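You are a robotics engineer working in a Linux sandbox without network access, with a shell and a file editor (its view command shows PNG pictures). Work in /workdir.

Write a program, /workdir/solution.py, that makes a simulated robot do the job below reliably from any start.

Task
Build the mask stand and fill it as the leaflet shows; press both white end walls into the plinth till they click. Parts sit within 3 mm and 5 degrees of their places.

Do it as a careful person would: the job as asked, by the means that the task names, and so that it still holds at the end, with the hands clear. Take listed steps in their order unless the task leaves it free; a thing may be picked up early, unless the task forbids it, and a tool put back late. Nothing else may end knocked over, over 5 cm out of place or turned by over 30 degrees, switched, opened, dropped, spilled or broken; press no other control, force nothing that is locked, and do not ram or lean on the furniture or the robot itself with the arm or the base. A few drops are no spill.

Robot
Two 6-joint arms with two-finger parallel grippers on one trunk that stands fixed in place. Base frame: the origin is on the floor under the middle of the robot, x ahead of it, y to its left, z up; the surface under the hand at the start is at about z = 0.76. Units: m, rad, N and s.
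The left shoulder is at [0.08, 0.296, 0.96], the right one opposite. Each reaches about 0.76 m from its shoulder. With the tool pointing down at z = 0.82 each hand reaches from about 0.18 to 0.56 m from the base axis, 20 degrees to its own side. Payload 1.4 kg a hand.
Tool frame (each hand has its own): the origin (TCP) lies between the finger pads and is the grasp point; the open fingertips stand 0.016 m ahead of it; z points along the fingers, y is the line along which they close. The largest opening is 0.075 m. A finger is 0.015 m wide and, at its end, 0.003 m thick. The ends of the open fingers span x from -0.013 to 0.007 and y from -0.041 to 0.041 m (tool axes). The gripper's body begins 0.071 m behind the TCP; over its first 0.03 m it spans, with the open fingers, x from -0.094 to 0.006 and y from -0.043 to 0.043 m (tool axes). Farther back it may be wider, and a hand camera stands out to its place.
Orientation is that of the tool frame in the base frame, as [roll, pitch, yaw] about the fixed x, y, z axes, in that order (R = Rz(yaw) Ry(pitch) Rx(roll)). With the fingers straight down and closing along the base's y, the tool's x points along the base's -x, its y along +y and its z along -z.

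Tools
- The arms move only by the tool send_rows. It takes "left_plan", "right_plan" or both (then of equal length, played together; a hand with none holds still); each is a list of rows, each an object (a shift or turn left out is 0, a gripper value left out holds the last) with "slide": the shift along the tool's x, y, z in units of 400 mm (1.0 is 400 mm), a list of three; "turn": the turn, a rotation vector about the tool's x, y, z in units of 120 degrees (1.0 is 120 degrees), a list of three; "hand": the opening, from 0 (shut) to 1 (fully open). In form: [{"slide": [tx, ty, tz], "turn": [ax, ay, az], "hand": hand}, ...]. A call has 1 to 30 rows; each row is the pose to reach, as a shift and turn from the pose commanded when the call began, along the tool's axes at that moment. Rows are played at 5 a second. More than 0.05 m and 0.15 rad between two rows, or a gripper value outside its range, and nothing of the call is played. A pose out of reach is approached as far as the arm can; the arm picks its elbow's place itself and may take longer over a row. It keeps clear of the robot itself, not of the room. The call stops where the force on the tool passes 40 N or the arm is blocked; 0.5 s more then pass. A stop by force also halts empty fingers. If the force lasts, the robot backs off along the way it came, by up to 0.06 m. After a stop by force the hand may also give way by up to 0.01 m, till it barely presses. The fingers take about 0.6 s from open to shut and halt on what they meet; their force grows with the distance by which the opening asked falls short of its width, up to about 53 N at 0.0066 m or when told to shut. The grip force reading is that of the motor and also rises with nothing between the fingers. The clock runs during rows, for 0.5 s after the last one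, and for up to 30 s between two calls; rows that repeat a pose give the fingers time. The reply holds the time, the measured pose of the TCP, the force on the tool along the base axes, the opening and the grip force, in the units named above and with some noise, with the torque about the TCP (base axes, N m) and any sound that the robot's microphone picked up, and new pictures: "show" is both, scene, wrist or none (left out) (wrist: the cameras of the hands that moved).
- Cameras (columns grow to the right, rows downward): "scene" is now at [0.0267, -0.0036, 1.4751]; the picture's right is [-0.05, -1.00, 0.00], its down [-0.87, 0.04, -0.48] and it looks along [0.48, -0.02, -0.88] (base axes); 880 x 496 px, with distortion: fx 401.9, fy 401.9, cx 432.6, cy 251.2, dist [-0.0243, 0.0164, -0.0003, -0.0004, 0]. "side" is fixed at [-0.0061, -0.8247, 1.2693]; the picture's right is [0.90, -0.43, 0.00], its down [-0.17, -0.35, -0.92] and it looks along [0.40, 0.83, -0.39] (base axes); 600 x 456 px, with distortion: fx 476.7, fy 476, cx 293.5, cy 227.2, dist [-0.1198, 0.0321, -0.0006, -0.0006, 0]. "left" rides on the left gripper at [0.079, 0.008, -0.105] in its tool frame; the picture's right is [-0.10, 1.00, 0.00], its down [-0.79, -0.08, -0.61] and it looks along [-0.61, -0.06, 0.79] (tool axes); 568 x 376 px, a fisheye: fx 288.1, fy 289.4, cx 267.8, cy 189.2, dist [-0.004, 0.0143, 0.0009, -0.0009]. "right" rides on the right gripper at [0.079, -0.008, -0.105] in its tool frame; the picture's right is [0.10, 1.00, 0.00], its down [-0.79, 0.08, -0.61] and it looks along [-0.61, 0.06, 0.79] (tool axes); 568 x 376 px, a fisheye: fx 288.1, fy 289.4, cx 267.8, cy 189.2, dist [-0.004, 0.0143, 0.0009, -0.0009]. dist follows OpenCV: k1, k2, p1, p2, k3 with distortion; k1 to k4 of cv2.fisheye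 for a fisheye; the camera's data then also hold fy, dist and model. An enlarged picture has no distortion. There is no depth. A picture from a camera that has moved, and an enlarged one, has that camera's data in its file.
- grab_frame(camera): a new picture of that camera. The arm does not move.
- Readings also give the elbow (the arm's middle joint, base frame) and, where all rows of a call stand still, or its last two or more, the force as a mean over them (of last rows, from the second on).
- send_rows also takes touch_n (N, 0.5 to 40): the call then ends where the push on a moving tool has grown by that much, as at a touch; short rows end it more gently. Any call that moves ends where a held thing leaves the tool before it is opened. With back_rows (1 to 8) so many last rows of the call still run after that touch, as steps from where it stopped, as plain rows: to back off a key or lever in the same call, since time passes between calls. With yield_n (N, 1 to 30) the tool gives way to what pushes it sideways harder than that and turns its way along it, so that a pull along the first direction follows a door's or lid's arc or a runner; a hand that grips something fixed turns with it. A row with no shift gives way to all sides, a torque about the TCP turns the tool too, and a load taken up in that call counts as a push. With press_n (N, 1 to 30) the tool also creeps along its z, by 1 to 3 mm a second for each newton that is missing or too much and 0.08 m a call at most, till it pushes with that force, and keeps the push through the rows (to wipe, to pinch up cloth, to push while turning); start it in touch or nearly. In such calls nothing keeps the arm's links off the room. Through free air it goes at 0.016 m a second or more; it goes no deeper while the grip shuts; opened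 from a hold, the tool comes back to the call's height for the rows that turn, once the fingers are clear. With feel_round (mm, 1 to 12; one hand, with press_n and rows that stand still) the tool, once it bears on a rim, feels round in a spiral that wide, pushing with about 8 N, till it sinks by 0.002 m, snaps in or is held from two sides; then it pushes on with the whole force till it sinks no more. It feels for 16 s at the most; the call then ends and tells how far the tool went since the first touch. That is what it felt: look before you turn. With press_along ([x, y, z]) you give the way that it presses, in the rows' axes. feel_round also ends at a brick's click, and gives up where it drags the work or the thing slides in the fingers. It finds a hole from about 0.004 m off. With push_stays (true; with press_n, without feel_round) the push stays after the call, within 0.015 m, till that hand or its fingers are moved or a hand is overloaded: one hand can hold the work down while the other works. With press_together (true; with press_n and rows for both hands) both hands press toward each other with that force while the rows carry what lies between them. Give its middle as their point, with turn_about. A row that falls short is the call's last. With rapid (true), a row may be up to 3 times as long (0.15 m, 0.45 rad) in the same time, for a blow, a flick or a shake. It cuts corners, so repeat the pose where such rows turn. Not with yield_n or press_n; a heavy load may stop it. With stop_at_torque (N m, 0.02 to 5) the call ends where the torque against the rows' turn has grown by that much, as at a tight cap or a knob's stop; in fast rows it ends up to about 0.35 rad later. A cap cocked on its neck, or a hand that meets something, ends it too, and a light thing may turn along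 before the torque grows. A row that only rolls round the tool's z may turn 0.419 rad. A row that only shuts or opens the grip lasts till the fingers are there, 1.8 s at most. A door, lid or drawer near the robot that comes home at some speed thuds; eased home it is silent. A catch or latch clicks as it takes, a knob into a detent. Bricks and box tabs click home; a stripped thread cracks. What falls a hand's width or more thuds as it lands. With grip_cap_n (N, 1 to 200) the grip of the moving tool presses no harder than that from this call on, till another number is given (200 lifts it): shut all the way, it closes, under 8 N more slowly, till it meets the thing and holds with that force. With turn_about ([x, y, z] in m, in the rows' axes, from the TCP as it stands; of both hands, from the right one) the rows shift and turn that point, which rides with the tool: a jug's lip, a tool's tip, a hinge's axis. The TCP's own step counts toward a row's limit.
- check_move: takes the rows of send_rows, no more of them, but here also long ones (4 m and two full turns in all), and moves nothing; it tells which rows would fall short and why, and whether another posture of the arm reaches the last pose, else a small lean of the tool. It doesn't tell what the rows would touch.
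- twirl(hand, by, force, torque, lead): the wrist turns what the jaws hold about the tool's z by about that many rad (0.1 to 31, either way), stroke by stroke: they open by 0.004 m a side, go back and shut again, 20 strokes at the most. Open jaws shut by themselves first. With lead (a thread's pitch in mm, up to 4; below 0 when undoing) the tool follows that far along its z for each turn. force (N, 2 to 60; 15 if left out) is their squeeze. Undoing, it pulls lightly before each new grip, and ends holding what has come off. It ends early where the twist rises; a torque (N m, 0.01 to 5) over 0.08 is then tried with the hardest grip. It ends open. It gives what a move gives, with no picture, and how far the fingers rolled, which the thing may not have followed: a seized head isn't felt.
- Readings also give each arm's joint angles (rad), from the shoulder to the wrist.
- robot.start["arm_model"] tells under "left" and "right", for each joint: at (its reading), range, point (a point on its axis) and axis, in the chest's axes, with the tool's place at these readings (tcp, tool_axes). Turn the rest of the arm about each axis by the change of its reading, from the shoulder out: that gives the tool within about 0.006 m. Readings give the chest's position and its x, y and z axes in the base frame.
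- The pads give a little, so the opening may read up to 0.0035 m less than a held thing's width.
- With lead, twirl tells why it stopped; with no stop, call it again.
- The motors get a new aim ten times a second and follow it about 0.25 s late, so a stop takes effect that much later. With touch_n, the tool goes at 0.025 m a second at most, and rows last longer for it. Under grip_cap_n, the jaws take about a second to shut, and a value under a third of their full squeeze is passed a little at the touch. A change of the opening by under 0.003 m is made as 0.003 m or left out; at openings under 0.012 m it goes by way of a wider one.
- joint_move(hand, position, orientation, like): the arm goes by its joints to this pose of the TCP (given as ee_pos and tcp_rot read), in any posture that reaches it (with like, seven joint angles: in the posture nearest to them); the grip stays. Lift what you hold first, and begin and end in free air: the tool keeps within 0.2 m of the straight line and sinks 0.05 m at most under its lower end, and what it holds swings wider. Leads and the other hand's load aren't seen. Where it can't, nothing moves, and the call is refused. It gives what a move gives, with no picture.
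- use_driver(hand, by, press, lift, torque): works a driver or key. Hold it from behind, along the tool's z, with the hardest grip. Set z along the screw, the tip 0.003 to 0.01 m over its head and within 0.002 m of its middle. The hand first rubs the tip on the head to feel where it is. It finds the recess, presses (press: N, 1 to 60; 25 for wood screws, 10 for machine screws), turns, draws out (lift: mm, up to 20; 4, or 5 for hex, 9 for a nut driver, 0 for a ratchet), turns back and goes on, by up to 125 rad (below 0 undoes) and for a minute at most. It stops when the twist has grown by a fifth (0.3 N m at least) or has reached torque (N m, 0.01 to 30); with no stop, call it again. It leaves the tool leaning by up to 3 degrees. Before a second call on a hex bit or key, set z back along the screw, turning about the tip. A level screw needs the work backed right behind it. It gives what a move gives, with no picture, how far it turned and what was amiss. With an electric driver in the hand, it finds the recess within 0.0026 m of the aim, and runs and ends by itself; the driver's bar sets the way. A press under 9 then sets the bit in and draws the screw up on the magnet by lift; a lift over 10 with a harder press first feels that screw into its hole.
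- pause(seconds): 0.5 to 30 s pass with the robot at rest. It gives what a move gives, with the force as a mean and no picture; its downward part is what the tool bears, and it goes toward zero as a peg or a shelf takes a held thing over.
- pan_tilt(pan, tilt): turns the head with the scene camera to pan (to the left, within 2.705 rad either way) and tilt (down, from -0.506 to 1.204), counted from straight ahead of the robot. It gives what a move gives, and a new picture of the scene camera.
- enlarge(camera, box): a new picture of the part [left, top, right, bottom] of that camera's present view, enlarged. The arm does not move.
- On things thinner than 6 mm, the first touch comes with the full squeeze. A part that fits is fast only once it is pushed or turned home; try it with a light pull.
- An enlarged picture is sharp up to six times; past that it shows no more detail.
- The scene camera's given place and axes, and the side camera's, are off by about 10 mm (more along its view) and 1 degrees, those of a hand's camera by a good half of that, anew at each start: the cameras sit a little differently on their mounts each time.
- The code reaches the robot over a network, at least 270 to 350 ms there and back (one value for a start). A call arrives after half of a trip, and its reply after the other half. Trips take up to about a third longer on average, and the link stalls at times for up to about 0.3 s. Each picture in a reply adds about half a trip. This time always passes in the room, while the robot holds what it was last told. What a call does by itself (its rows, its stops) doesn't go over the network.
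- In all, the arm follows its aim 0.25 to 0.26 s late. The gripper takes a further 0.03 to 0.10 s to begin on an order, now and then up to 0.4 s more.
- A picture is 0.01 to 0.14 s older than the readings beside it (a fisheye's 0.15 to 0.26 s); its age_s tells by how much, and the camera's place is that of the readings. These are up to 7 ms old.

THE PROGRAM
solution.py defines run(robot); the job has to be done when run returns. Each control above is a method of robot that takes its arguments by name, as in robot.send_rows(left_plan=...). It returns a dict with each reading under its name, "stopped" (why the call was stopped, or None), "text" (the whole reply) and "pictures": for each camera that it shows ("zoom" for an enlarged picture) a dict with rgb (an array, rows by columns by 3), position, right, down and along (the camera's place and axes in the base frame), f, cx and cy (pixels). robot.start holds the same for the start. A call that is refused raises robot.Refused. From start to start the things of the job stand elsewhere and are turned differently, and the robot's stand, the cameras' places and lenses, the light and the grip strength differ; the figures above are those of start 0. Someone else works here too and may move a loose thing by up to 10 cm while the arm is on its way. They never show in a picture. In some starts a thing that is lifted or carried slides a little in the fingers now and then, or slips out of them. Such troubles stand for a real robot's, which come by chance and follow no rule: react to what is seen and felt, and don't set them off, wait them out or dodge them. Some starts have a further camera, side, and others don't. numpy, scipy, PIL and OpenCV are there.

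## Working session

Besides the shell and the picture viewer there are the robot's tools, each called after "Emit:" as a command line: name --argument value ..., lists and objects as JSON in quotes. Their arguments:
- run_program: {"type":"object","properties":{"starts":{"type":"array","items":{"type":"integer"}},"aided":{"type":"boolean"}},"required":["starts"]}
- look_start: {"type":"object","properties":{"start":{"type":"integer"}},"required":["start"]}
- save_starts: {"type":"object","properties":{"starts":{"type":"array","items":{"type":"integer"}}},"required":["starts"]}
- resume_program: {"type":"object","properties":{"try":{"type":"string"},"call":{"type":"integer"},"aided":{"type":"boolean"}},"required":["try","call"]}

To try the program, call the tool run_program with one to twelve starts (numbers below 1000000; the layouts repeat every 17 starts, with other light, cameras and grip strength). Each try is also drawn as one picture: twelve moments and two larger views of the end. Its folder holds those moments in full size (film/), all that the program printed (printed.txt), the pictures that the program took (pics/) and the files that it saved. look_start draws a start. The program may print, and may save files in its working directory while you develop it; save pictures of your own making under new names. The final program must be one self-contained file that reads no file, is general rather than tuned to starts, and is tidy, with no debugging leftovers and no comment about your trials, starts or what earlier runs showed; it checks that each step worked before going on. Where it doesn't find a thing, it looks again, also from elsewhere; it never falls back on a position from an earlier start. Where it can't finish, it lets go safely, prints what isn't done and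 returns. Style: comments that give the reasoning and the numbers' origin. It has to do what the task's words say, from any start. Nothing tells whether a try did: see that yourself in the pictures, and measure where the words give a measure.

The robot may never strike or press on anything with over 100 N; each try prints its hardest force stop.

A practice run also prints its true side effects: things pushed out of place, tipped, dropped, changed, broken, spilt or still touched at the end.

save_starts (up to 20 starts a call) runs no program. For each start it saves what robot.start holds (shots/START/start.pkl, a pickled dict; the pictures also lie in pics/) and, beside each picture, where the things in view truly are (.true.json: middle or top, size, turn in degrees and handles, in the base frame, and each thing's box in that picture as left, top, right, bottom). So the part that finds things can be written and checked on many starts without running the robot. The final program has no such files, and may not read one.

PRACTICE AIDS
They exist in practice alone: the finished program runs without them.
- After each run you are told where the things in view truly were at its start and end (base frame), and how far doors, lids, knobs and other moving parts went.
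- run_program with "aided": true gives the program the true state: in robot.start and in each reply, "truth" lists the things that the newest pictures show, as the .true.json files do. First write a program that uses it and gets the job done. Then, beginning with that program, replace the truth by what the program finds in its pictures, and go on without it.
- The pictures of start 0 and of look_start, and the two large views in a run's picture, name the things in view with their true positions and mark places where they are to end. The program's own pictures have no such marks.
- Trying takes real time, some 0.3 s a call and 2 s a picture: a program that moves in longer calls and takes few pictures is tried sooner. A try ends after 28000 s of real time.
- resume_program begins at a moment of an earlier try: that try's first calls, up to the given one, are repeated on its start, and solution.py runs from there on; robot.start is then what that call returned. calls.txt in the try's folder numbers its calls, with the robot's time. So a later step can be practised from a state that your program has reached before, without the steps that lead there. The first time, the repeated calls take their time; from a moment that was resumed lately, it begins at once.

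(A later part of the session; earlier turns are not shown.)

```bash
cd /workdir; cat src/10_geometry.py src/20_kinematics.py src/30_shapes.py src/35_parts.py
```

```text
import numpy as np
import cv2
from scipy.sparse.csgraph import shortest_path
from scipy.spatial.transform import Rotation

# ------------------------------------------------------------------ poses
# A pose is a 4 x 4 matrix. Lengths are in metres; MM and DEG make small
# figures readable.

MM = 0.001
DEG = np.pi / 180
X, Y, Z = np.eye(3)


def turn(vector):
    """The rotation matrix of a rotation vector."""
    return cv2.Rodrigues(np.array(vector, float))[0]


def turn_vector(R):
    return Rotation.from_matrix(R[:3, :3]).as_rotvec()


def pose(R=np.eye(3), p=(0, 0, 0)):
    T = np.eye(4)
    T[:3, :3], T[:3, 3] = R[:3, :3], p
    return T


def at(x=0.0, y=0.0, z=0.0):
    return pose(p=(x, y, z))


def spin(axis, angle):
    return pose(turn(np.asarray(axis) * angle))


def inverse(T):
    return pose(T[:3, :3].T, -T[:3, :3].T @ T[:3, 3])


def apply(T, points):
    return np.asarray(points) @ T[:3, :3].T + T[:3, 3]


def unit(v):
    return v / (np.linalg.norm(v, axis=-1, keepdims=True) + 1e-12)


def shifted(T, by):
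    return pose(T, T[:3, 3] + by)


def nudged(T, step):
    """T shifted by step[:3] and turned about its own origin by step[3:]."""
    return pose(turn(step[3:]) @ T[:3, :3], T[:3, 3] + step[:3])


def gap(A, B):
    """The step that nudges A into B."""
    return np.r_[B[:3, 3] - A[:3, 3], turn_vector(B[:3, :3] @ A[:3, :3].T)]


def apart(A, B):
    """Distance and angle between two poses."""
    step = gap(A, B)
    return np.linalg.norm(step[:3]), np.linalg.norm(step[3:])


def line(A, B, shift, angle):
    """Poses from A (left out) to B, at most this shift and angle apart."""
    far, turned = apart(A, B)
    count = max(1, int(np.ceil(max(far / shift, turned / angle) - 1e-9)))
    step = gap(A, B)
    return [nudged(A, step * k / count) for k in range(1, count + 1)]


def heading(v):
    return np.arctan2(v[1], v[0])


def wrapped(angle):
    return (angle + np.pi) % (2 * np.pi) - np.pi


def angle_about(axis, a, b):
    """The signed angle from a to b (rows of vectors) about an axis."""
    return np.arctan2(np.sum(np.cross(a, b) * axis, -1), np.sum(a * b, -1))


def rotated(v, axis, angle):
    """Rodrigues' formula for rows of vectors, axes and angles."""
    c, s = np.cos(angle)[..., None], np.sin(angle)[..., None]
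    along = np.sum(axis * v, -1, keepdims=True) * axis
    return along + (v - along) * c + np.cross(axis, v) * s


# Fingers straight down, closing along y, the hand's camera toward the robot.
DOWN = pose(np.diag([-1.0, 1.0, -1.0]))


# ------------------------------------------------------------- kinematics

class Chain:
    """The joints of one arm, as robot.start["arm_model"] gives them.

    A swivel carries three parallel hinges (shoulder, elbow, wrist), then come
    a sideways hinge and the roll, whose axes cross. So the joint angles of a
    tool pose follow in closed form, for many poses at once.
    """

    USED = [0, 1, 3, 4, 5, 6]  # the model's third joint is a locked dummy

    def __init__(self, model, chest):
        self.rest = np.array(model["at"])[self.USED]
        self.limits = np.array(model["range"])[self.USED]
        self.points = apply(chest, np.array(model["point"])[self.USED])
        self.axes = unit(np.array(model["axis"])[self.USED] @ chest[:3, :3].T)
        axes = Rotation.from_matrix(np.array(model["tool_axes"]).T)
        self.tool = chest @ pose(axes.as_matrix(), model["tcp"])
        self.shoulder = self.points[1]
        roll, axis = self.points[5], self.axes[5]
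        self.cross = roll + axis * ((self.points[4] - roll) @ axis)
        self.cross_in_tool = apply(inverse(self.tool), self.cross)

    def forward(self, q):
        """The tool's pose for each row of joint angles."""
        T = self.tool
        turns = (np.reshape(q, (-1, 6)) - self.rest).T
        for point, axis, angle in zip(self.points[::-1], self.axes[::-1],
                                      turns[::-1]):
            step = np.tile(np.eye(4), (len(angle), 1, 1))
            step[:, :3, :3] = Rotation.from_rotvec(np.outer(angle, axis)).as_matrix()
            step[:, :3, 3] = point - step[:, :3, :3] @ point
            T = step @ T
        return T

    def jacobian(self, q):
        """How the tool is nudged by a turn of each joint."""
        here, *there = self.forward(q + 1e-4 * np.eye(7, 6, -1))
        return np.array([gap(here, T) for T in there]).T / 1e-4

    def solve(self, poses):
        """Joint angles, and the places of elbow, wrist and axis crossing."""
        T = np.asarray(poses).reshape(-1, 4, 4)
        swivel, hinge = self.axes[0], self.axes[1]
        base, shoulder, elbow, wrist = self.points[:4]
        level = np.array([1.0, 1.0, 0.0])
        cross = T[:, :3, 3] + T[:, :3, :3] @ self.cross_in_tool
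        q0 = angle_about(swivel, (self.cross - base) * level,
                         (cross - base) * level)
        # Everything else is worked out with the swivel turned back.
        ahead = rotated(T[:, :3, 2], swivel, -q0)
        side = rotated(T[:, :3, 0], swivel, -q0)
        aim = base + rotated(cross - base, swivel, -q0)
        pitch = angle_about(hinge, np.cross(hinge, self.tool[:3, 2]),
                            np.cross(hinge, ahead))
        aim = aim - rotated(self.cross - wrist, hinge, pitch) - shoulder
        upper, fore = elbow - shoulder, wrist - elbow
        a, b = np.linalg.norm(upper), np.linalg.norm(fore)
        cosine = (np.sum(aim ** 2, 1) - a * a - b * b) / (2 * a * b)
        bend = angle_about(hinge, upper, fore)
        q2 = np.sign(bend) * np.arccos(np.clip(cosine, -1, 1)) - bend
        q1 = angle_about(hinge, upper + rotated(fore, hinge, q2), aim)
        q3 = wrapped(pitch - q1 - q2)
        sideways = rotated(self.axes[4], hinge, pitch)
        q4 = angle_about(sideways, rotated(self.tool[:3, 2], hinge, pitch),
                         ahead)
        rolled = rotated(rotated(self.tool[:3, 0], hinge, pitch), sideways, q4)
        q5 = angle_about(ahead * np.sign(self.axes[5] @ self.tool[:3, 2]),
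                         rolled, side)
        signs = np.r_[1, np.sign(self.axes[1:4] @ hinge), 1, 1]
        q = self.rest + np.stack([q0, q1, q2, q3, q4, q5], 1) * signs
        q[:, 5] = wrapped(q[:, 5])
        links = [shoulder + rotated(upper, hinge, q1), shoulder + aim]
        links = [base + rotated(p - base, swivel, q0) for p in links]
        return q, np.stack(links + [cross], 1)

    def spare(self, q):
        """The least distance (rad) to a joint's limit; below 0 out of reach.
        A nearly straight elbow follows badly, so that counts as a limit too."""
        slack = np.minimum(q - self.limits[:, 0], self.limits[:, 1] - q)
        return np.minimum(slack.min(1), q[:, 2] - 0.45)


# ----------------------------------------------------------------- shapes

def crossed_boxes(boxes, points, eye):
    """The slab test: does the line from each point to the eye cross a box?"""
    with np.errstate(divide="ignore", invalid="ignore"):
        t = (boxes[:, :, None] - points[:, None]) / (eye - points)[:, None]
    enter, leave = t.min(1).max(2), t.max(1).min(2)
    return ((enter < leave) & (leave > 0) & (enter < 1)).any(0)


class Shape:
    """A solid made of boxes less box-shaped cuts, with points on its edges.

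    Boxes are (x0, x1, y0, y1, z0, z1) in millimetres. Edges are rounded with
    the radius given, which moves their place in a picture a little.
    """

    SPACING = 1.5 * MM

    def __init__(self, solids, cuts=(), radius=0.5):
        self.radius = radius * MM
        every = np.array(list(solids) + list(cuts), float).reshape(-1, 3, 2)
        grid = [np.unique(every[:, a]) for a in range(3)]
        full = np.zeros([len(g) - 1 for g in grid], bool)
        for k, box in enumerate(every):
            cells = [slice(*np.searchsorted(g, b)) for g, b in zip(grid, box)]
            full[tuple(cells)] = k < len(solids)
        grid = [g * MM for g in grid]
        self.low = np.array([g[0] for g in grid])
        self.high = np.array([g[-1] for g in grid])
        self.size = self.high - self.low
        self.middle = (self.high + self.low) / 2
        self.bounds = np.array([self.low, self.high])
        self.boxes = self._merge(full, grid)
        self._sample_edges(full, grid)

    @staticmethod
    def _merge(full, grid):
        """Cover the filled cells with few boxes, for ray tests."""
        boxes, todo = [], full.copy()
        while todo.any():
            low = np.argwhere(todo)[0]
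            high = low + 1
            for a in np.argsort(full.shape):
                while high[a] < full.shape[a]:
                    more = high + np.eye(3, dtype=int)[a]
                    if not full[tuple(map(slice, low, more))].all():
                        break
                    high = more
            todo[tuple(map(slice, low, high))] = False
            boxes.append([[g[i] for g, i in zip(grid, end)]
                          for end in (low, high)])
        return np.array(boxes)

    def _sample_edges(self, full, grid):
        """An edge runs where one or three of four cells round it are full."""
        rows = []
        for a in range(3):
            b, c = (a + 1) % 3, (a + 2) % 3
            cells = np.pad(full.transpose(a, b, c), 1).astype(int)
            for j, k in np.ndindex(len(grid[b]), len(grid[c])):
                round_it = cells[:, j:j + 2, k:k + 2].reshape(-1, 4)
                kind = round_it @ [1, 2, 4, 8]
                ends = np.flatnonzero(np.diff(kind))
                for i, stop in zip(ends, ends[1:]):
                    four = round_it[i + 1]
                    if four.sum() not in (1, 3):
                        continue
                    convex = four.sum() == 1
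                    odd = np.argmax(four == convex)
                    sign = -1 if convex else 1
                    sides = (sign * (2 * (odd // 2) - 1) * np.eye(3)[b],
                             sign * (2 * (odd % 2) - 1) * np.eye(3)[c])
                    first = grid[a][i] + self.radius + 0.5 * MM
                    last = grid[a][stop] - self.radius - 0.5 * MM
                    count = max(1, int((last - first) / self.SPACING))
                    for t in (np.arange(count) + 0.5) / count:
                        p = np.zeros(3)
                        p[[a, b, c]] = (first + t * (last - first),
                                        grid[b][j], grid[c][k])
                        rows.append(np.r_[p, np.eye(3)[a], *sides, convex])
        rows = np.array(rows)
        self.points, self.along, self.face_a, self.face_b = np.split(
            rows[:, :12], 4, 1)
        self.convex = rows[:, 12] > 0
        # An evenly spread number for each point, to thin the points out by.
        self.rank = (np.arange(len(rows)) * 0.618034) % 1

    def outline(self, eye):
        """Where the rounded edges appear from an eye in the shape's frame,
        which of them face it, and which of those bound the silhouette."""
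        ray = unit(eye - self.points)
        a = np.sum(ray * self.face_a, 1)
        b = np.sum(ray * self.face_b, 1)
        out = unit(self.face_a + self.face_b)
        # A face seen almost edge-on is too thin to show both of its edges.
        rim = self.convex & (np.minimum(a, b) < 0.02)
        facing = np.where(self.convex, np.maximum(a, b) > 0.02,
                          np.minimum(a, b) > 0.1)
        across = unit(np.cross(ray, self.along))
        across *= np.sign(np.sum(across * out, 1))[:, None]
        bulge = np.where(rim[:, None], across, out) - self.face_a - self.face_b
        points = self.points + self.radius * self.convex[:, None] * bulge
        return points, out, facing, rim

    def hides(self, points, eye):
        """Whether the solid lies between an eye and each of the points."""
        return crossed_boxes(self.boxes, points[None], eye[None, None])

    def distance(self, points):
        """Distance of points from the solid; below 0 inside one of its boxes."""
        d = np.maximum(self.boxes[:, 0, None] - points,
                       points - self.boxes[:, 1, None])
        outside = np.linalg.norm(np.maximum(d, 0), axis=2)
        return (outside + np.minimum(d.max(2), 0)).min(0)


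class Wire(Shape):
    """Lines (in millimetres) that show from wherever the camera is."""

    def __init__(self, lines):
        rows = [np.r_[p, unit(b - a)] for points in np.array(lines) * MM
                for a, b in zip(points, points[1:])
                for p in np.linspace(a, b, 12)[1:-1]]
        self.points, self.along = np.split(np.array(rows), 2, 1)
        self.rank = np.zeros(len(rows))

    def outline(self, eye):
        every = np.ones(len(self.points), bool)
        return self.points, 0 * self.points, every, every


def block(thick, long, z0, z1, x=0.0, y=0.0):
    return (x - thick / 2, x + thick / 2, y - long / 2, y + long / 2, z0, z1)


# The parts, measured by fitting these models to close-ups. Each stands on its
# origin, with its thickness along x and its length along y.
SLOT_Y, SLOT_FLOOR, PLINTH_TOP = 98, 8, 22
GROOVE_X = 47
PLINTH = Shape([block(128, 232, 0, PLINTH_TOP)],
               [block(113, 15, SLOT_FLOOR, PLINTH_TOP, y=y)
                for y in (-SLOT_Y, SLOT_Y)])
WALL = Shape([block(14, 112, 0, 130)],
             [block(4, 5.2, 14, 130, x, y)
              for x in (-5, 5) for y in (-GROOVE_X, 0, GROOVE_X)]
             + [block(14, 13.2, 120, 130)])
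RAIL = Shape([block(12, 236, 0, 44)],
             [block(12, 15.2, 0, 11, y=y) for y in (-SLOT_Y, SLOT_Y)])
PANELS = {colour: Shape([block(4, 189, 0, high)])
          for colour, high in (("blue", 70), ("orange", 58), ("green", 46))}
BUNDLES = {"blue": Shape([block(32, 175, 0, 92)], radius=2),
           "yellow": Shape([block(32, 150, 0, 85)], radius=2)}
# The parts board has its origin in the middle of its top. Its wooden blocks
# are the panels' rack and the holders for the walls and the rail.
BOARD_THICK = 10.5
BOARD = Shape([block(310, 680, -BOARD_THICK, 0)])
BLOCKS = Shape(
    [(x0, x1, y - 8, y + 8, 0, 16) for y in (175, 300)
     for x0, x1 in ((-134, -117.5), (-112.5, -62.5), (-57.5, -7.5), (-2.5, 14))]
    + [(-75, -45, y0, y1, 0, 16) for y0, y1 in ((-182.5, -166.5), (-267.5, -197.5))]
    + [block(14, 16, 0, 16, x, y) for x in (88.5, 115.5) for y in (-160, -260)],
    radius=1)
TABLE_Z = 0.76
# The outline of the fully open fingers, as the hand's own camera shows it.
FINGERS = Wire([[(x, side * (37.5 + y), z) for x, y, z in points]
                for side in (-1, 1) for points in (
                    ((7, 1.8, 15.2), (7, 6.4, -11.3), (6, 19, -41)),
                    ((6.1, -0.7, 16.2), (-3.8, -0.9, 15.8), (-13, -0.6, 6.8)))])
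# The leaflet leans back by 27 degrees on an easel; its origin is at its foot.
LEAFLET = Shape([(0, 3, -210, 210, 0, 297)])
LEAFLET_LEAN = spin(Y, 27 * DEG)
```

```bash
cd /workdir; cat src/40_vision.py src/50_clearance.py
```

```text
# ----------------------------------------------------- fitting to pictures

class Body:
    """A thing or a camera with a pose T in the room. It may ride on another."""

    def __init__(self, name, shape=None, T=None):
        self.name, self.shape = name, shape
        self.carrier, self.local = None, T

    @property
    def T(self):
        if self.carrier is None or self.local is None:
            return self.local
        return self.carrier.T @ self.local

    @T.setter
    def T(self, T):
        alone = self.carrier is None or T is None
        self.local = T if alone else inverse(self.carrier.T) @ T

    def ride_on(self, carrier):
        T, self.carrier = self.T, carrier
        self.T = T

    def mover(self, free):
        """The free body that this one moves with, if any."""
        return self if self in free else self.carrier if self.carrier in free else None


def camera_pose(picture):
    axes = np.stack([picture[k] for k in ("right", "down", "along")], 1)
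    return pose(Rotation.from_matrix(axes).as_matrix(), picture["position"])


class View:
    """An enlarged (so undistorted) picture and the camera that took it."""

    def __init__(self, picture, camera):
        self.camera = camera
        self.f = picture["f"]
        # cx and cy count from the picture's corner, arrays from pixel centres.
        self.centre = np.array([picture["cx"], picture["cy"]]) - 0.5
        self.rgb = np.asarray(picture["rgb"], np.float32)
        self.size = np.array(self.rgb.shape[1::-1])
        smooth = cv2.GaussianBlur(self.rgb, (0, 0), 1.0)
        self.slopes = [cv2.Sobel(smooth, -1, *d, scale=1 / 8)
                       for d in ((1, 0), (0, 1))]
        # Most of a picture is plain, so the median slope is its grain.
        self.grain = np.median(np.linalg.norm(self.slopes[0], axis=2)) + 0.1
        self.blockers = None  # Boxes of the robot's parts that are in the way

    def project(self, points):
        local = apply(inverse(self.camera.T), points)
        depth = np.maximum(local[..., 2:], 1e-3)
        return self.f * local[..., :2] / depth + self.centre, local[..., 2]

    def holds(self, pixels, border=3):
        return ((pixels > border) & (pixels < self.size - 1 - border)).all(-1)

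    def hidden(self, points, solids):
        eye = self.camera.T[:3, 3]
        hidden = np.zeros(len(points), bool)
        if self.blockers:
            hidden = self.blockers.hides(points, eye)
        for shape, T in solids:
            back = inverse(T)
            hidden[~hidden] = shape.hides(apply(back, points[~hidden]),
                                          apply(back, eye))
        return hidden


def read_pixels(image, pixels):
    grid = np.asarray(pixels, np.float32)
    flat = grid.reshape(-1, 2)
    spare = -len(flat) % 256  # remap takes maps under 32768 rows only
    flat = np.pad(flat, ((0, spare), (0, 0))).reshape(-1, 256, 2)
    got = cv2.remap(image, flat, None, cv2.INTER_LINEAR,
                    borderMode=cv2.BORDER_REPLICATE)
    got = got.reshape(flat.shape[0] * 256, -1)[:grid.size // 2]
    return got.reshape(grid.shape[:-1] + image.shape[2:])


class Marks:
    """The points of one body's edges that one view should show."""

    PITCH = 6  # pixels between the points used

    def __init__(self, view, body, solids):
        self.view, self.body = view, body
        shape, T = body.shape, body.T
        eye = apply(inverse(T), view.camera.T[:3, 3])
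        local, out, facing, rim = shape.outline(eye)
        points = apply(T, local)
        pixels, depth = view.project(points)
        run = view.project(apply(T, local + shape.along * shape.SPACING))[0]
        run -= pixels
        keep = (facing & (depth > 0.03) & view.holds(pixels)
                & (shape.rank < np.linalg.norm(run, axis=1) / self.PITCH))
        lifted = apply(T, shape.points[keep] + out[keep] * 0.2 * MM)
        keep[keep] = ~view.hidden(lifted, solids)
        self.index, self.rim = np.flatnonzero(keep), rim[keep]
        self.points, self.pixels = points[keep], pixels[keep]
        self.normals = unit(run[keep])[:, ::-1] * [1, -1]
        # Pixels that each point moves across its edge for a metre's shift.
        off = (self.pixels - view.centre) / view.f
        slope = np.c_[self.normals, -np.sum(self.normals * off, 1)]
        self.gain = slope @ view.camera.T[:3, :3].T * view.f / depth[keep, None]

    def __len__(self):
        return len(self.points)

    def jacobian(self, free):
        J = np.zeros((len(self), 6 * len(free)))
        for body, sign in ((self.body.mover(free), 1), (self.view.camera, -1)):
            if body:
                k = 6 * free.index(body)
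                arm = self.points - body.T[:3, 3]
                J[:, k:k + 6] += sign * np.c_[self.gain, np.cross(arm, self.gain)]
        return J

    def edges(self, reach, most=8):
        """Offsets and strengths (0 to 1) of the picture's edges that run
        past each point, within so many pixels."""
        steps = np.arange(-reach - 1, reach + 2)
        n = self.normals[:, None]
        across = np.zeros((len(self), len(steps), 3), np.float32)
        along = across.copy()
        for side in (-2, 0, 2):
            where = (self.pixels[:, None] + n * steps[:, None]
                     + side * n[..., ::-1] * [1, -1])
            gx, gy = (read_pixels(s, where) for s in self.view.slopes)
            across += (gx * n[..., :1] + gy * n[..., 1:]) / 3
            along += (gx * n[..., 1:] - gy * n[..., :1]) / 3
        size = np.linalg.norm(across, axis=2)
        before, here, after = size[:, :-2], size[:, 1:-1], size[:, 2:]
        clear = (here - 2 * np.linalg.norm(along, axis=2)[:, 1:-1]
                 - 1.2 * self.view.grain)
        clear = np.maximum(clear, 0) * (here >= before) * (here > after)
        strength = clear / (clear + 2.0)
        curve = np.minimum(before - 2 * here + after, -1e-6)
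        offset = steps[1:-1] + np.clip((before - after) / (2 * curve), -1, 1)
        best = np.argsort(-strength, 1)[:, :most]
        pad = ((0, 0), (0, most - best.shape[1]))
        return (np.pad(np.take_along_axis(offset, best, 1), pad),
                np.pad(np.take_along_axis(strength, best, 1), pad))


class Prior:
    """A body is expected at a pose, in the room or relative to an anchor,
    give or take so many millimetres and degrees along the pose's own axes."""

    def __init__(self, body, T, mm, deg, anchor=None):
        self.body, self.T, self.anchor = body, T, anchor
        self.spread = np.r_[np.ones(3) * mm * MM, np.ones(3) * deg * DEG]

    def rows(self, free):
        wanted = self.T if self.anchor is None else self.anchor.T @ self.T
        scale = np.kron(np.eye(2), wanted[:3, :3].T) / self.spread[:, None]
        J = np.zeros((6, 6 * len(free)))
        if self.body in free:
            k = 6 * free.index(self.body)
            J[:, k:k + 6] = scale
        if self.anchor in free:
            k = 6 * free.index(self.anchor)
            lever = np.eye(6)
            lever[:3, 3:] = np.cross(wanted[:3, 3] - self.anchor.T[:3, 3],
                                     np.eye(3))
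            J[:, k:k + 6] -= scale @ lever
        return J, scale @ gap(wanted, self.body.T)


EDGE_NOISE = 1.0  # pixels; neighbouring points err alike, so it is generous
STRAY = 0.25      # an edge this weak and right on the spot counts for half


def match(offsets, strengths, moved, blur):
    """For each point, where its edge lies and how sure that is."""
    near = strengths * np.exp(-0.5 * ((offsets - moved[..., None]) / blur) ** 2)
    total = near.sum(-1) + 1e-9
    return (near * offsets).sum(-1) / total, total / (total + STRAY)


def fit_once(marks, free, priors, reach, tries, rng):
    """One linearised fit. Edges are matched softly, first widely and then
    narrowly, from several guesses at once; the best match is taken."""
    J = np.vstack([m.jacobian(free) for m in marks])
    P, miss = (np.concatenate(a) for a in zip(*(p.rows(free) for p in priors)))
    held, pull = P.T @ P, -P.T @ miss
    loose = np.linalg.inv(held)
    if reach is None:
        wander = np.sqrt(np.sum(J @ loose * J, 1))
        reach = int(np.clip(2.5 * np.percentile(wander, 80), 4, 60))
    offsets, strengths = (np.vstack(a) for a in
                          zip(*(m.edges(reach) for m in marks)))
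    steps = rng.multivariate_normal(loose @ pull, loose, tries,
                                    method="cholesky")
    steps[0] = 0
    first = reach / (3 if tries == 1 else 5)
    for blur in np.geomspace(max(first, 1.2), 0.8, 10):
        aim, sure = match(offsets, strengths, steps @ J.T, blur)
        weight = sure / max(EDGE_NOISE, blur) ** 2
        H = (J.T * weight[:, None]) @ J + held
        steps = np.linalg.solve(H, ((weight * aim) @ J + pull)[..., None])[..., 0]
    sure = match(offsets, strengths, steps @ J.T, 1.0)[1]
    cost = np.sum((steps @ P.T + miss) ** 2, 1)
    best = np.argmax(sure.sum(1) - 1.5 * cost)
    moved = [nudged(body.T, step)
             for body, step in zip(free, steps[best].reshape(-1, 6))]
    for body, T in sorted(zip(free, moved), key=lambda m: bool(m[0].carrier)):
        body.T = T
    return np.split(sure[best], np.cumsum([len(m) for m in marks])[:-1]), H[best]


class Fit:
    """Moves the free bodies till the edges of the seen ones match the views.
    All of the solids can hide edges."""

    def __init__(self, views, seen, solids, free, priors, tries=24):
        rng = np.random.default_rng(0)
        self.marks, self.sure, self.free, self.H = [], [], free, None
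        rounds = [(None, tries), (6, 1), (3, 1)] if tries else [(4, 1), (3, 1)]
        for reach, count in rounds:
            placed = [(b.shape, b.T) for b in solids]
            marks = [Marks(v, b, placed) for v in views for b in seen
                     if b.mover(free) or v.camera in free]
            self.marks = [m for m in marks if len(m)]
            if not self.marks:
                self.sure = []
                return
            self.sure, self.H = fit_once(self.marks, free, priors, reach,
                                         count, rng)

    def support(self, body=None, view=None):
        """How many points found their edge, and which share of all that is."""
        sure = [s for m, s in zip(self.marks, self.sure)
                if body in (None, m.body) and view in (None, m.view)]
        found = np.concatenate(sure + [[]]) > 0.4
        return found.sum(), found.sum() / max(len(found), 1)


# -------------------------------------------------------------- clearance

def hand_boxes(opening):
    """The hand in its tool frame (mm), taken from pictures of it: two
    wedge-shaped fingers in steps, the carriage, the motor and the camera."""
    half = opening / 2 / MM
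    steps = ((8, 16, -9, 3.5), (0, 8, -14, 5), (-12, 0, -20, 7), (-26, -12, -28, 13),
             (-41, -26, -42, 20), (-56, -41, -65, 25), (-71, -56, -90, 28))
    fingers = [(x0, 7, *sorted((s * half, s * (half + thick))), z0, z1)
               for s in (-1, 1) for z0, z1, x0, thick in steps]
    return fingers + [(-94, 6, -45, 45, -92, -71), (-76, -12, -32, 32, -195, -92),
                      (68, 108, -24, 24, -140, -103)]


class Boxes:
    """Oriented boxes: for each of several moments, the same set of them."""

    def __init__(self, middles, axes, halves):
        self.middles, self.axes = middles, axes
        self.halves = np.broadcast_to(halves, middles.shape)

    @classmethod
    def riding(cls, poses, corners):
        """Boxes (low and high corner) that ride with each of the poses."""
        T = np.asarray(poses).reshape(-1, 4, 4)
        corners = np.asarray(corners).reshape(-1, 2, 3)
        middles = corners.mean(1) @ T[:, :3, :3].transpose(0, 2, 1)
        axes = np.repeat(T[:, None, :3, :3], len(corners), 1)
        return cls(middles + T[:, None, :3, 3], axes,
                   (corners[:, 1] - corners[:, 0]) / 2)

    @classmethod
    def join(cls, sets):
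        return cls(*(np.concatenate([getattr(s, name) for s in sets], 1)
                     for name in ("middles", "axes", "halves")))

    def clearance(self, fixed, enough=0.04):
        """For each moment, the least gap to a fixed set of boxes, by the
        separating-axis test. Gaps over `enough` aren't told apart."""
        least = np.full(len(self.middles), enough)
        between = fixed.middles[0] - self.middles[:, :, None]
        local = np.einsum("nabi,bij->nabj", between, fixed.axes[0])
        rough = (np.linalg.norm(np.maximum(abs(local) - fixed.halves[0], 0), axis=3)
                 - np.linalg.norm(self.halves, axis=2)[..., None])
        n, a, b = np.nonzero(rough < enough)
        A = self.axes[n, a].transpose(0, 2, 1)
        B = fixed.axes[0, b].transpose(0, 2, 1)
        crossed = np.cross(A[:, :, None], B[:, None]).reshape(-1, 9, 3)
        ways = unit(np.concatenate([A, B, crossed], 1))
        gaps = abs(ways @ between[n, a, b, :, None])
        for axes, halves in ((A, self.halves[n, a]), (B, fixed.halves[0, b])):
            gaps -= abs(ways @ axes.transpose(0, 2, 1)) @ halves[..., None]
        gaps[np.linalg.norm(ways, axis=2) < 0.5] = -1
        np.minimum.at(least, n, gaps.max((1, 2), initial=-1))
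        return least

    def hides(self, points, eye):
        """Whether a box lies between an eye and each of the points."""
        local = np.einsum("bpi,bij->bpj", np.vstack([eye, points])
                          - self.middles[0, :, None], self.axes[0])
        ends = np.stack([-self.halves[0], self.halves[0]], 1)
        return crossed_boxes(ends, local[:, 1:], local[:, :1])


def corners_of(boxes):
    return np.array(boxes, float).reshape(-1, 3, 2).transpose(0, 2, 1) * MM
```

```bash
cd /workdir; cat src/60_arm.py src/65_route.py src/70_bench.py
```

```text
# ---------------------------------------------------------------- the arms

class Trouble(Exception):
    """A step did not work out."""


class Calibration:
    """Where the hand truly is, given its readings.

    The readings err by millimetres and degrees. The hand's camera shows the
    true pose; a shift of the base, offsets of the joints and a shift of the
    tool are fitted to all that it has shown.
    """

    SPREAD = np.r_[np.array([12, 12, 3]) * MM, np.array([0.3, 0.3, 1]) * DEG,
                   np.array([1, 1, 1, 2, 2, 3]) * DEG,
                   np.ones(3) * 2 * MM, np.ones(3) * 1.5 * DEG]
    NOISE = np.r_[np.ones(3) * 1.5 * MM, np.ones(3) * 0.35 * DEG]

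    def __init__(self, chain):
        self.chain = chain
        self.held, self.pull = np.diag(self.SPREAD ** -2), np.zeros(18)
        self.base, self.offsets, self.tool = np.eye(4), np.zeros(6), np.eye(4)

    def hands(self, q):
        return self.base @ self.chain.forward(q + self.offsets) @ self.tool

    def solve(self, hands):
        """As Chain.solve, for true poses of the hand."""
        q, links = self.chain.solve(inverse(self.base) @ hands
                                    @ inverse(self.tool))
        return q - self.offsets, apply(self.base, links)

    def slopes(self, q):
        T = self.chain.forward(q)[0]
        base = np.eye(6)
        base[:3, 3:] = np.cross(T[:3, 3], np.eye(3))
        return np.c_[base, self.chain.jacobian(q), np.kron(np.eye(2), T[:3, :3])]

    def learn(self, q, hand):
        A = self.slopes(q) / self.NOISE[:, None]
        known = np.linalg.solve(self.held, self.pull)
        miss = gap(self.hands(q)[0], hand) / self.NOISE
        self.held += A.T @ A
        self.pull += A.T @ (miss + A @ known)
        base, self.offsets, tool = np.linalg.solve(self.held, self.pull).reshape(3, 6)
        self.base, self.tool = nudged(np.eye(4), base), nudged(np.eye(4), tool)

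    def doubt(self, q):
        """How many millimetres and degrees the estimate may be off."""
        A = self.slopes(q)
        spread = np.sqrt(np.diag(A @ np.linalg.solve(self.held, A.T))
                         + self.NOISE ** 2)
        return spread[:3].max() / MM, spread[3:].max() / DEG


class Arm:
    """One arm, moved by true poses of its hand."""

    # Friction lets each joint rest this far (rad) either side of its aim. A
    # tremor of twice that, fading out, leaves the tool within half a
    # millimetre. Shoulder and elbow swing against each other to keep it small.
    TREMOR = np.array([4.5, 12, -10.5, 13, 9, 8]) * 1e-3
    FADE = np.linspace(2.4, 0.8, 10)
    STIFFNESS = np.array([80.0, 80, 80, 10, 10, 10])  # N m per rad
    WIDEST = 75 * MM

    def __init__(self, robot, side):
        self.robot, self.side = robot, side
        start = robot.start
        chest = pose(np.array(start["chest axes"]).T, start["chest position"])
        self.chain = Chain(start["arm_model"][side], chest)
        self.calibration = Calibration(self.chain)
        self.note(start)
        self.lens = start["pictures"][side]
        self.mount = inverse(self.read) @ camera_pose(self.lens)
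        self.camera = Body(side + " camera")
        self.order = self.read      # the pose last commanded
        self.adrift = True          # ... which is only a guess at times
        self.sag = np.zeros(6)      # aim less reading of the joints, at rest
        self.leftover = np.zeros(6)  # what the calibration misses just here
        self.load = self.grip = None  # the held part, and the hand in its frame

    def note(self, reply):
        self.reply = reply
        angles = Rotation.from_euler("xyz", reply[self.side + "_tcp_rot"])
        self.read = pose(angles.as_matrix(), reply[self.side + "_ee_pos"])
        self.q = self.chain.solve(self.read)[0][0]
        self.opening = reply[self.side + "_gripper_width"]

    @property
    def hand(self):
        return nudged(self.calibration.hands(self.q)[0], self.leftover)

    def saw_hand_at(self, hand):
        self.calibration.learn(self.q, hand)
        self.leftover = gap(self.calibration.hands(self.q)[0], hand)

    def joints(self, hands):
        return self.calibration.solve(
            np.array([nudged(T, -self.leftover) for T in hands]))[0]

    def spare(self, hands):
        return self.chain.spare(self.calibration.solve(np.asarray(hands))[0])

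    def boxes(self, hands, opening):
        """The hand, the wrist and the two long links at each of its poses."""
        hands = np.reshape(hands, (-1, 4, 4))
        elbow, wrist, cross = self.calibration.solve(hands)[1].transpose(1, 0, 2)
        hinge = unit(np.cross(Z, cross - self.chain.points[0]))
        # The wrist's link runs 0.0735 m down and 0.04 m back to the crossing;
        # the sideways hinge's motor sticks out 0.1 m ahead of that.
        outward = rotated(unit(wrist - cross), hinge,
                          np.array(90 * DEG + np.arctan2(0.04, 0.0735)))
        links = ((self.chain.shoulder + 0 * elbow, elbow, 0.04),
                 (elbow, wrist, 0.036), (wrist, cross, 0.04),
                 (cross, cross + 0.07 * outward, 0.034))
        sets = [Boxes.riding(hands, corners_of(hand_boxes(opening)))]
        for start, end, half in links:
            along = unit(end - start)
            axes = np.stack([along, hinge, np.cross(along, hinge)], 2)
            halves = np.full(start.shape, half)
            halves[:, 0] = np.linalg.norm(end - start, axis=1) / 2 + 0.8 * half
            sets.append(Boxes((start + end)[:, None] / 2, axes[:, None],
                              halves[:, None]))
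        return Boxes.join(sets)

    def play(self, aims, opening=None, **options):
        """Send rows of joint aims. Returns the text of the replies."""
        low, high = self.chain.limits.T
        orders = []
        for T in self.chain.forward(np.clip(aims, low + 0.004, high - 0.004)):
            orders += line(([self.order] + orders)[-1], T, 0.048, 0.145)
        told = ""
        for first in range(0, len(orders), 30):
            rows = []
            for T in orders[first:first + 30]:
                step = inverse(self.order) @ T
                rows.append({"slide": (step[:3, 3] / 0.4).tolist(),
                             "turn": (turn_vector(step) / (120 * DEG)).tolist()})
                if opening is not None:
                    rows[-1]["hand"] = float(np.clip(opening / self.WIDEST, 0, 1))
            self.note(self.robot.send_rows(**{self.side + "_plan": rows}, **options))
            self.order = T
            told += self.reply["text"]
            if self.load:
                self.load.T = self.hand @ inverse(self.grip)
            if self.reply["stopped"] or "out of reach" in self.reply["text"]:
                self.order, self.adrift = self.read, True
                raise Trouble(f"the {self.side} arm was stopped: "
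                              f"{self.reply['stopped'] or 'out of reach'}")
        return told

    def regain(self):
        """Make the commanded pose known again, by an order in the base frame."""
        q = np.clip(self.q, *(self.chain.limits + [0.02, -0.02]).T)
        self.order = self.chain.forward(q)[0]
        angles = Rotation.from_matrix(self.order[:3, :3]).as_euler("xyz")
        self.note(self.robot.joint_move(
            hand=self.side, position=self.order[:3, 3].tolist(),
            orientation=angles.tolist(), like=np.insert(q, 2, 0).tolist()))
        self.adrift = False

    def follow(self, q, tremor=0.0, free=True, **options):
        """Go through joint angles, trembling on the way if asked, and settle
        at the last. If that is in free air, the sag is noted."""
        sizes = np.r_[np.full(len(q), tremor), self.FADE, 0]
        sizes *= (-1) ** np.arange(len(sizes))[::-1]
        q = np.vstack([q] + [q[-1]] * (len(self.FADE) + 1))
        told = self.play(q + self.sag + np.outer(sizes, self.TREMOR), **options)
        if free:
            self.sag += 0.45 * np.clip(q[-1] - self.q, -0.02, 0.02)
        return told

    def glide(self, goal, pace=0.012, **options):
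        """Move the hand along a straight line, so many metres to a row."""
        hands = line(self.hand, goal, pace, pace * 4)
        if self.spare(hands).min() < -0.01:
            raise Trouble(f"the {self.side} arm can't reach that far")
        return self.follow(self.joints(hands), **options)

    def set_opening(self, opening, **options):
        aim = self.chain.solve(self.order)[0]
        return self.play(np.repeat(aim, 3, 0), opening, **options)


# ------------------------------------------------------------------ routes

ROUTE_MARGIN = 25 * MM  # fast moves stray by up to 10 mm
SWING = np.array([0.5, 0.5, 0.4, 0.25, 0.2, 0.12])  # tool's metres per rad


def plan_route(arm, goal, obstacles, opening):
    """Joint angles from where the arm is to a pose of its hand, clear of the
    obstacles: the shortest way through random postures, checked lazily."""
    ends = np.vstack([arm.q, arm.joints([goal])])

    def room(q):
        hands = arm.calibration.hands(q)
        boxes = [arm.boxes(hands, opening)]
        if arm.load:
            boxes.append(Boxes.riding(hands @ inverse(arm.grip),
                                      arm.load.shape.bounds))
        return Boxes.join(boxes).clearance(obstacles, ROUTE_MARGIN)

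    def clear(q):
        # The ends may be close to things; from there on the gap has to grow.
        away = np.linalg.norm((q[:, None] - ends) * SWING, axis=2)
        needed = (end_room - 2 * MM + 0.2 * away).min(1)
        return room(q) >= np.minimum(needed, ROUTE_MARGIN)

    def between(a, b):
        count = int(np.linalg.norm((b - a) * SWING) / 0.01) + 2
        return np.linspace(a, b, count)

    end_room = room(ends)
    rng = np.random.default_rng(0)
    nodes, checked = ends, {}
    for spread in (0, 0.05, 0.1, 0.15, 0.25):
        if spread:
            share = np.clip(rng.uniform(-0.3, 1.3, (150, 1)), 0, 1)
            more = (ends[0] + share * (ends[1] - ends[0])
                    + rng.normal(0, spread, (150, 6)) / np.maximum(SWING, 0.4))
            more = more[arm.chain.spare(more) > 0.05]
            nodes = np.vstack([nodes, more[clear(more)][:40]])
        # The extra 0.03 m for each leg favours ways with few corners.
        lengths = np.linalg.norm((nodes[:, None] - nodes) * SWING, axis=2) + 0.03
        for _ in range(150):
            for leg, good in checked.items():
                lengths[leg] *= good
            before = shortest_path(lengths, indices=0, return_predecessors=True)[1]
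            way = [1]
            while way[0] > 0:
                way.insert(0, before[way[0]])
            if way[0] < 0:
                break
            for a, b in zip(way, way[1:]):
                if (a, b) not in checked:
                    checked[a, b] = clear(between(nodes[a], nodes[b])).all()
                if not checked[a, b]:
                    break
            else:
                return nodes[way]
    raise Trouble(f"the {arm.side} arm finds no clear way")


def paced(corners, pace):
    """Rows along a route that speed up and slow down over each leg."""
    rows = []
    for a, b in zip(corners, corners[1:]):
        count = int(1.5 * np.linalg.norm((b - a) * SWING) / pace) + 1
        t = np.arange(1, count + 1)[:, None] / count
        rows.append(a + (b - a) * (3 - 2 * t) * t * t)
    return np.vstack(rows)


# --------------------------------------------------------------- the bench

class Part(Body):
    """A thing on the table. A part of the stand has a place in the plinth's
    frame, comes to it from `entry` above, and may go in either way round."""

    def __init__(self, name, shape, place=None, entry=0, either_way=False):
        super().__init__(name, shape)
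        self.place, self.entry, self.either_way = place, entry * MM, either_way

    @property
    def corners(self):
        ends = np.array(np.meshgrid(*self.shape.bounds.T)).reshape(3, -1).T
        return apply(self.T, ends)


def upright(T, z):
    """The pose stood up straight at a height, facing the same way."""
    return at(*T[:2, 3], z) @ spin(Z, heading(T[:3, 1]) - 90 * DEG)


HALF_TURN = spin(Z, np.pi)
BOARD_Z = TABLE_Z + BOARD_THICK * MM


class Bench:
    """What is known of the things on the table, and the means to look."""

    HAND_BOX = [120, 0, 420, 200]  # the fingers and all that lies ahead of them

    def __init__(self, robot):
        self.robot = robot
        self.arms = self.left, self.right = [Arm(robot, side)
                                             for side in ("left", "right")]
        self.lens = robot.start["pictures"]["scene"]
        self.head = Body("scene camera", T=camera_pose(self.lens))
        self.board, self.blocks = Part("board", BOARD), Part("blocks", BLOCKS)
        self.leaflet = Part("leaflet", LEAFLET)
        self.plinth = Part("plinth", PLINTH)
        self.blocks.carrier, self.blocks.local = self.board, None
        top = PLINTH_TOP * MM
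        self.walls = [Part(f"{side} wall", WALL,
                           at(0, y * MM, SLOT_FLOOR * MM) @ spin(Z, 90 * DEG), 14, True)
                      for side, y in (("left", SLOT_Y), ("right", -SLOT_Y))]
        self.panels = [Part(f"{colour} panel", PANELS[colour], at(x * MM, 0, top), 116)
                       for colour, x in (("blue", GROOVE_X), ("orange", 0),
                                         ("green", -GROOVE_X))]
        self.bundles = [Part(f"{colour} bundle", BUNDLES[colour], at(x * MM, 0, top),
                             entry, True)
                        for colour, x, entry in (("yellow", -GROOVE_X / 2, 62),
                                                 ("blue", GROOVE_X / 2, 116))]
        self.rail = Part("header rail", RAIL, at(z=117 * MM), 21, True)
        self.parts = self.walls + self.panels + self.bundles + [self.rail]

    @property
    def things(self):
        every = [self.board, self.blocks, self.plinth, self.leaflet] + self.parts
        return [thing for thing in every if thing.T is not None]

    def other(self, arm):
        return self.left if arm is self.right else self.right

    def obstacles(self, arm, but=(), parked=False):
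        """All that an arm has to keep clear of; the other arm as well, unless
        that is going to be parked."""
        sets = [Boxes.riding(thing.T, thing.shape.boxes if thing is self.blocks
                             else thing.shape.bounds)
                for thing in self.things
                if thing is not arm.load and thing not in but]
        # The table and the robot's mast; and whatever is piled up beside the
        # board, taken to be 160 mm high on its left and 40 mm on its right.
        sets.append(Boxes.riding(at(), corners_of(
            [(150, 1500, -1500, 1500, 700, TABLE_Z / MM), (-60, 90, -70, 70, 0, 1600)])))
        if self.board.T is not None:
            sets.append(Boxes.riding(self.board.T, corners_of(
                [(-250, 500, 430, 900, -10, 150), (100, 500, -900, -370, -10, 20)])))
        other = self.other(arm)
        if not parked:
            sets.append(other.boxes(other.hand, other.opening))
        return Boxes.join(sets)

    def travel(self, arm, goal, opening=None):
        """Take the hand to a pose by a clear way."""
        if arm.adrift:
            arm.regain()
        arm.leftover = np.zeros(6)
        route = plan_route(arm, goal, self.obstacles(arm),
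                           max(arm.opening, opening or 0))
        arm.follow(paced(route, 0.03 if arm.load else 0.045), opening=opening)

    def park(self, arm):
        """Put the arm out of the way and out of the scene camera's view."""
        side = 1 if arm is self.left else -1
        home = (at(0.27, side * 0.47, 1.03) @ spin(Z, side * 35 * DEG)
                @ spin(Y, -15 * DEG) @ DOWN)
        if apart(arm.hand, home)[0] > 0.05:
            self.travel(arm, home)

    def hand_view(self, arm, box=HAND_BOX):
        reply = self.robot.enlarge(camera=arm.side, box=box)
        arm.camera.T = arm.hand @ arm.mount
        view = View(reply["pictures"]["zoom"], arm.camera)
        view.blockers = Boxes.riding(arm.hand, corners_of(hand_boxes(arm.opening)[:-1]))
        return view

    def head_view(self, points, margin=12):
        """The scene camera's picture of some points, enlarged to fit."""
        local = apply(inverse(self.head.T), points)
        lens = self.lens
        rays = local[:, :2] / local[:, 2:]
        rays *= 1 + lens["dist"][0] * np.sum(rays ** 2, 1, keepdims=True)
        pixels = lens["f"] * rays + [lens["cx"], lens["cy"]]
        size = np.array(lens["rgb"].shape[1::-1])
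        span = np.ptp(pixels, axis=0) + 2 * margin
        half = size * np.clip(max(span / size), 1 / 6, 1) / 2
        middle = np.clip((pixels.max(0) + pixels.min(0)) / 2, half, size - half)
        box = np.r_[middle - half, middle + half].round().astype(int).tolist()
        reply = self.robot.enlarge(camera="scene", box=box)
        view = View(reply["pictures"]["zoom"], self.head)
        view.blockers = Boxes.join([a.boxes(a.hand, a.opening) for a in self.arms])
        return view

    def calibrate_mount(self, arm, view):
        """Find where the camera sits on the hand, from the open fingers."""
        camera = Body("camera", T=arm.mount)
        fingers = Body("fingers", FINGERS, np.eye(4))
        view.camera, blockers, view.blockers = camera, view.blockers, None
        fit = Fit([view], [fingers], [], [camera],
                  [Prior(camera, arm.mount, (4, 4, 6), 0.6)], tries=200)
        view.camera, view.blockers = arm.camera, blockers
        if fit.support()[1] > 0.6:
            arm.mount = camera.T
            arm.camera.T = arm.hand @ arm.mount
        return fit.support()[1]

    def locate_hand(self, arm, view):
        """Fit the hand's camera to the things whose poses are known."""
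        known = [thing for thing in self.things if thing is not arm.load]
        guess, best = arm.camera.T, (-1, 0, None)
        mm, deg = arm.calibration.doubt(arm.q)
        for widen, tries in ((1.3, 40 if deg < 1 else 200), (3, 200)):
            arm.camera.T = guess
            Fit([view], known, self.things, [arm.camera],
                [Prior(arm.camera, guess, widen * mm, widen * deg)], tries)
            fit = Fit([view], known, self.things, [arm.camera],
                      [Prior(arm.camera, arm.camera.T, 2, 0.5)], 16)
            best = max(best, (*fit.support()[::-1], arm.camera.T), key=lambda b: b[0])
            if best[0] > 0.55:
                break
        share, count, arm.camera.T = best
        return share > 0.4 and count > 40

    def prior(self, thing):
        """Where a thing should be now, given where it was last seen."""
        if thing.carrier is self.plinth:
            return Prior(thing, thing.local, 1, 0.7, anchor=self.plinth)
        if thing is self.plinth:
            return Prior(thing, upright(thing.T, BOARD_Z), (2, 2, 0.1), (0.03, 0.03, 1))
        if thing.T[2, 2] > 0.997 and abs(thing.T[2, 3] - BOARD_Z) < 4 * MM:
            return Prior(thing, upright(thing.T, BOARD_Z), (2, 2, 0.3), (0.2, 0.8, 1))
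        return Prior(thing, thing.T, 2, 1.5)

    def look(self, arm, focus=(), overhead=None, loose=1):
        """Look with the hand's camera, and with the scene camera at the
        points given; update the hand, its load and the things in focus."""
        views = [self.hand_view(arm)]
        if not self.locate_hand(arm, views[0]):
            arm.camera.T = arm.hand @ arm.mount
        free = [arm.camera] + list(focus)
        priors = [Prior(arm.camera, arm.camera.T, 2, 0.5)]
        priors += [self.prior(thing) for thing in focus]
        if arm.load:
            held = inverse(arm.grip @ arm.mount)
            arm.load.T = arm.camera.T @ held
            free.append(arm.load)
            # The pads fix the part's plane; within that plane it can slide.
            priors.append(Prior(arm.load, held, loose * np.array([0.7, 2, 2]),
                                loose * np.array([2, 0.5, 0.5]), anchor=arm.camera))
        if overhead is not None:
            views.append(self.head_view(overhead))
            free.append(self.head)
            priors.append(Prior(self.head, self.head.T, 0.5, 0.05))
        fit = Fit(views, self.things, self.things, free, priors)
        arm.saw_hand_at(arm.camera.T @ inverse(arm.mount))
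        if arm.load:
            arm.grip = inverse(arm.load.T) @ arm.hand
        return fit
```

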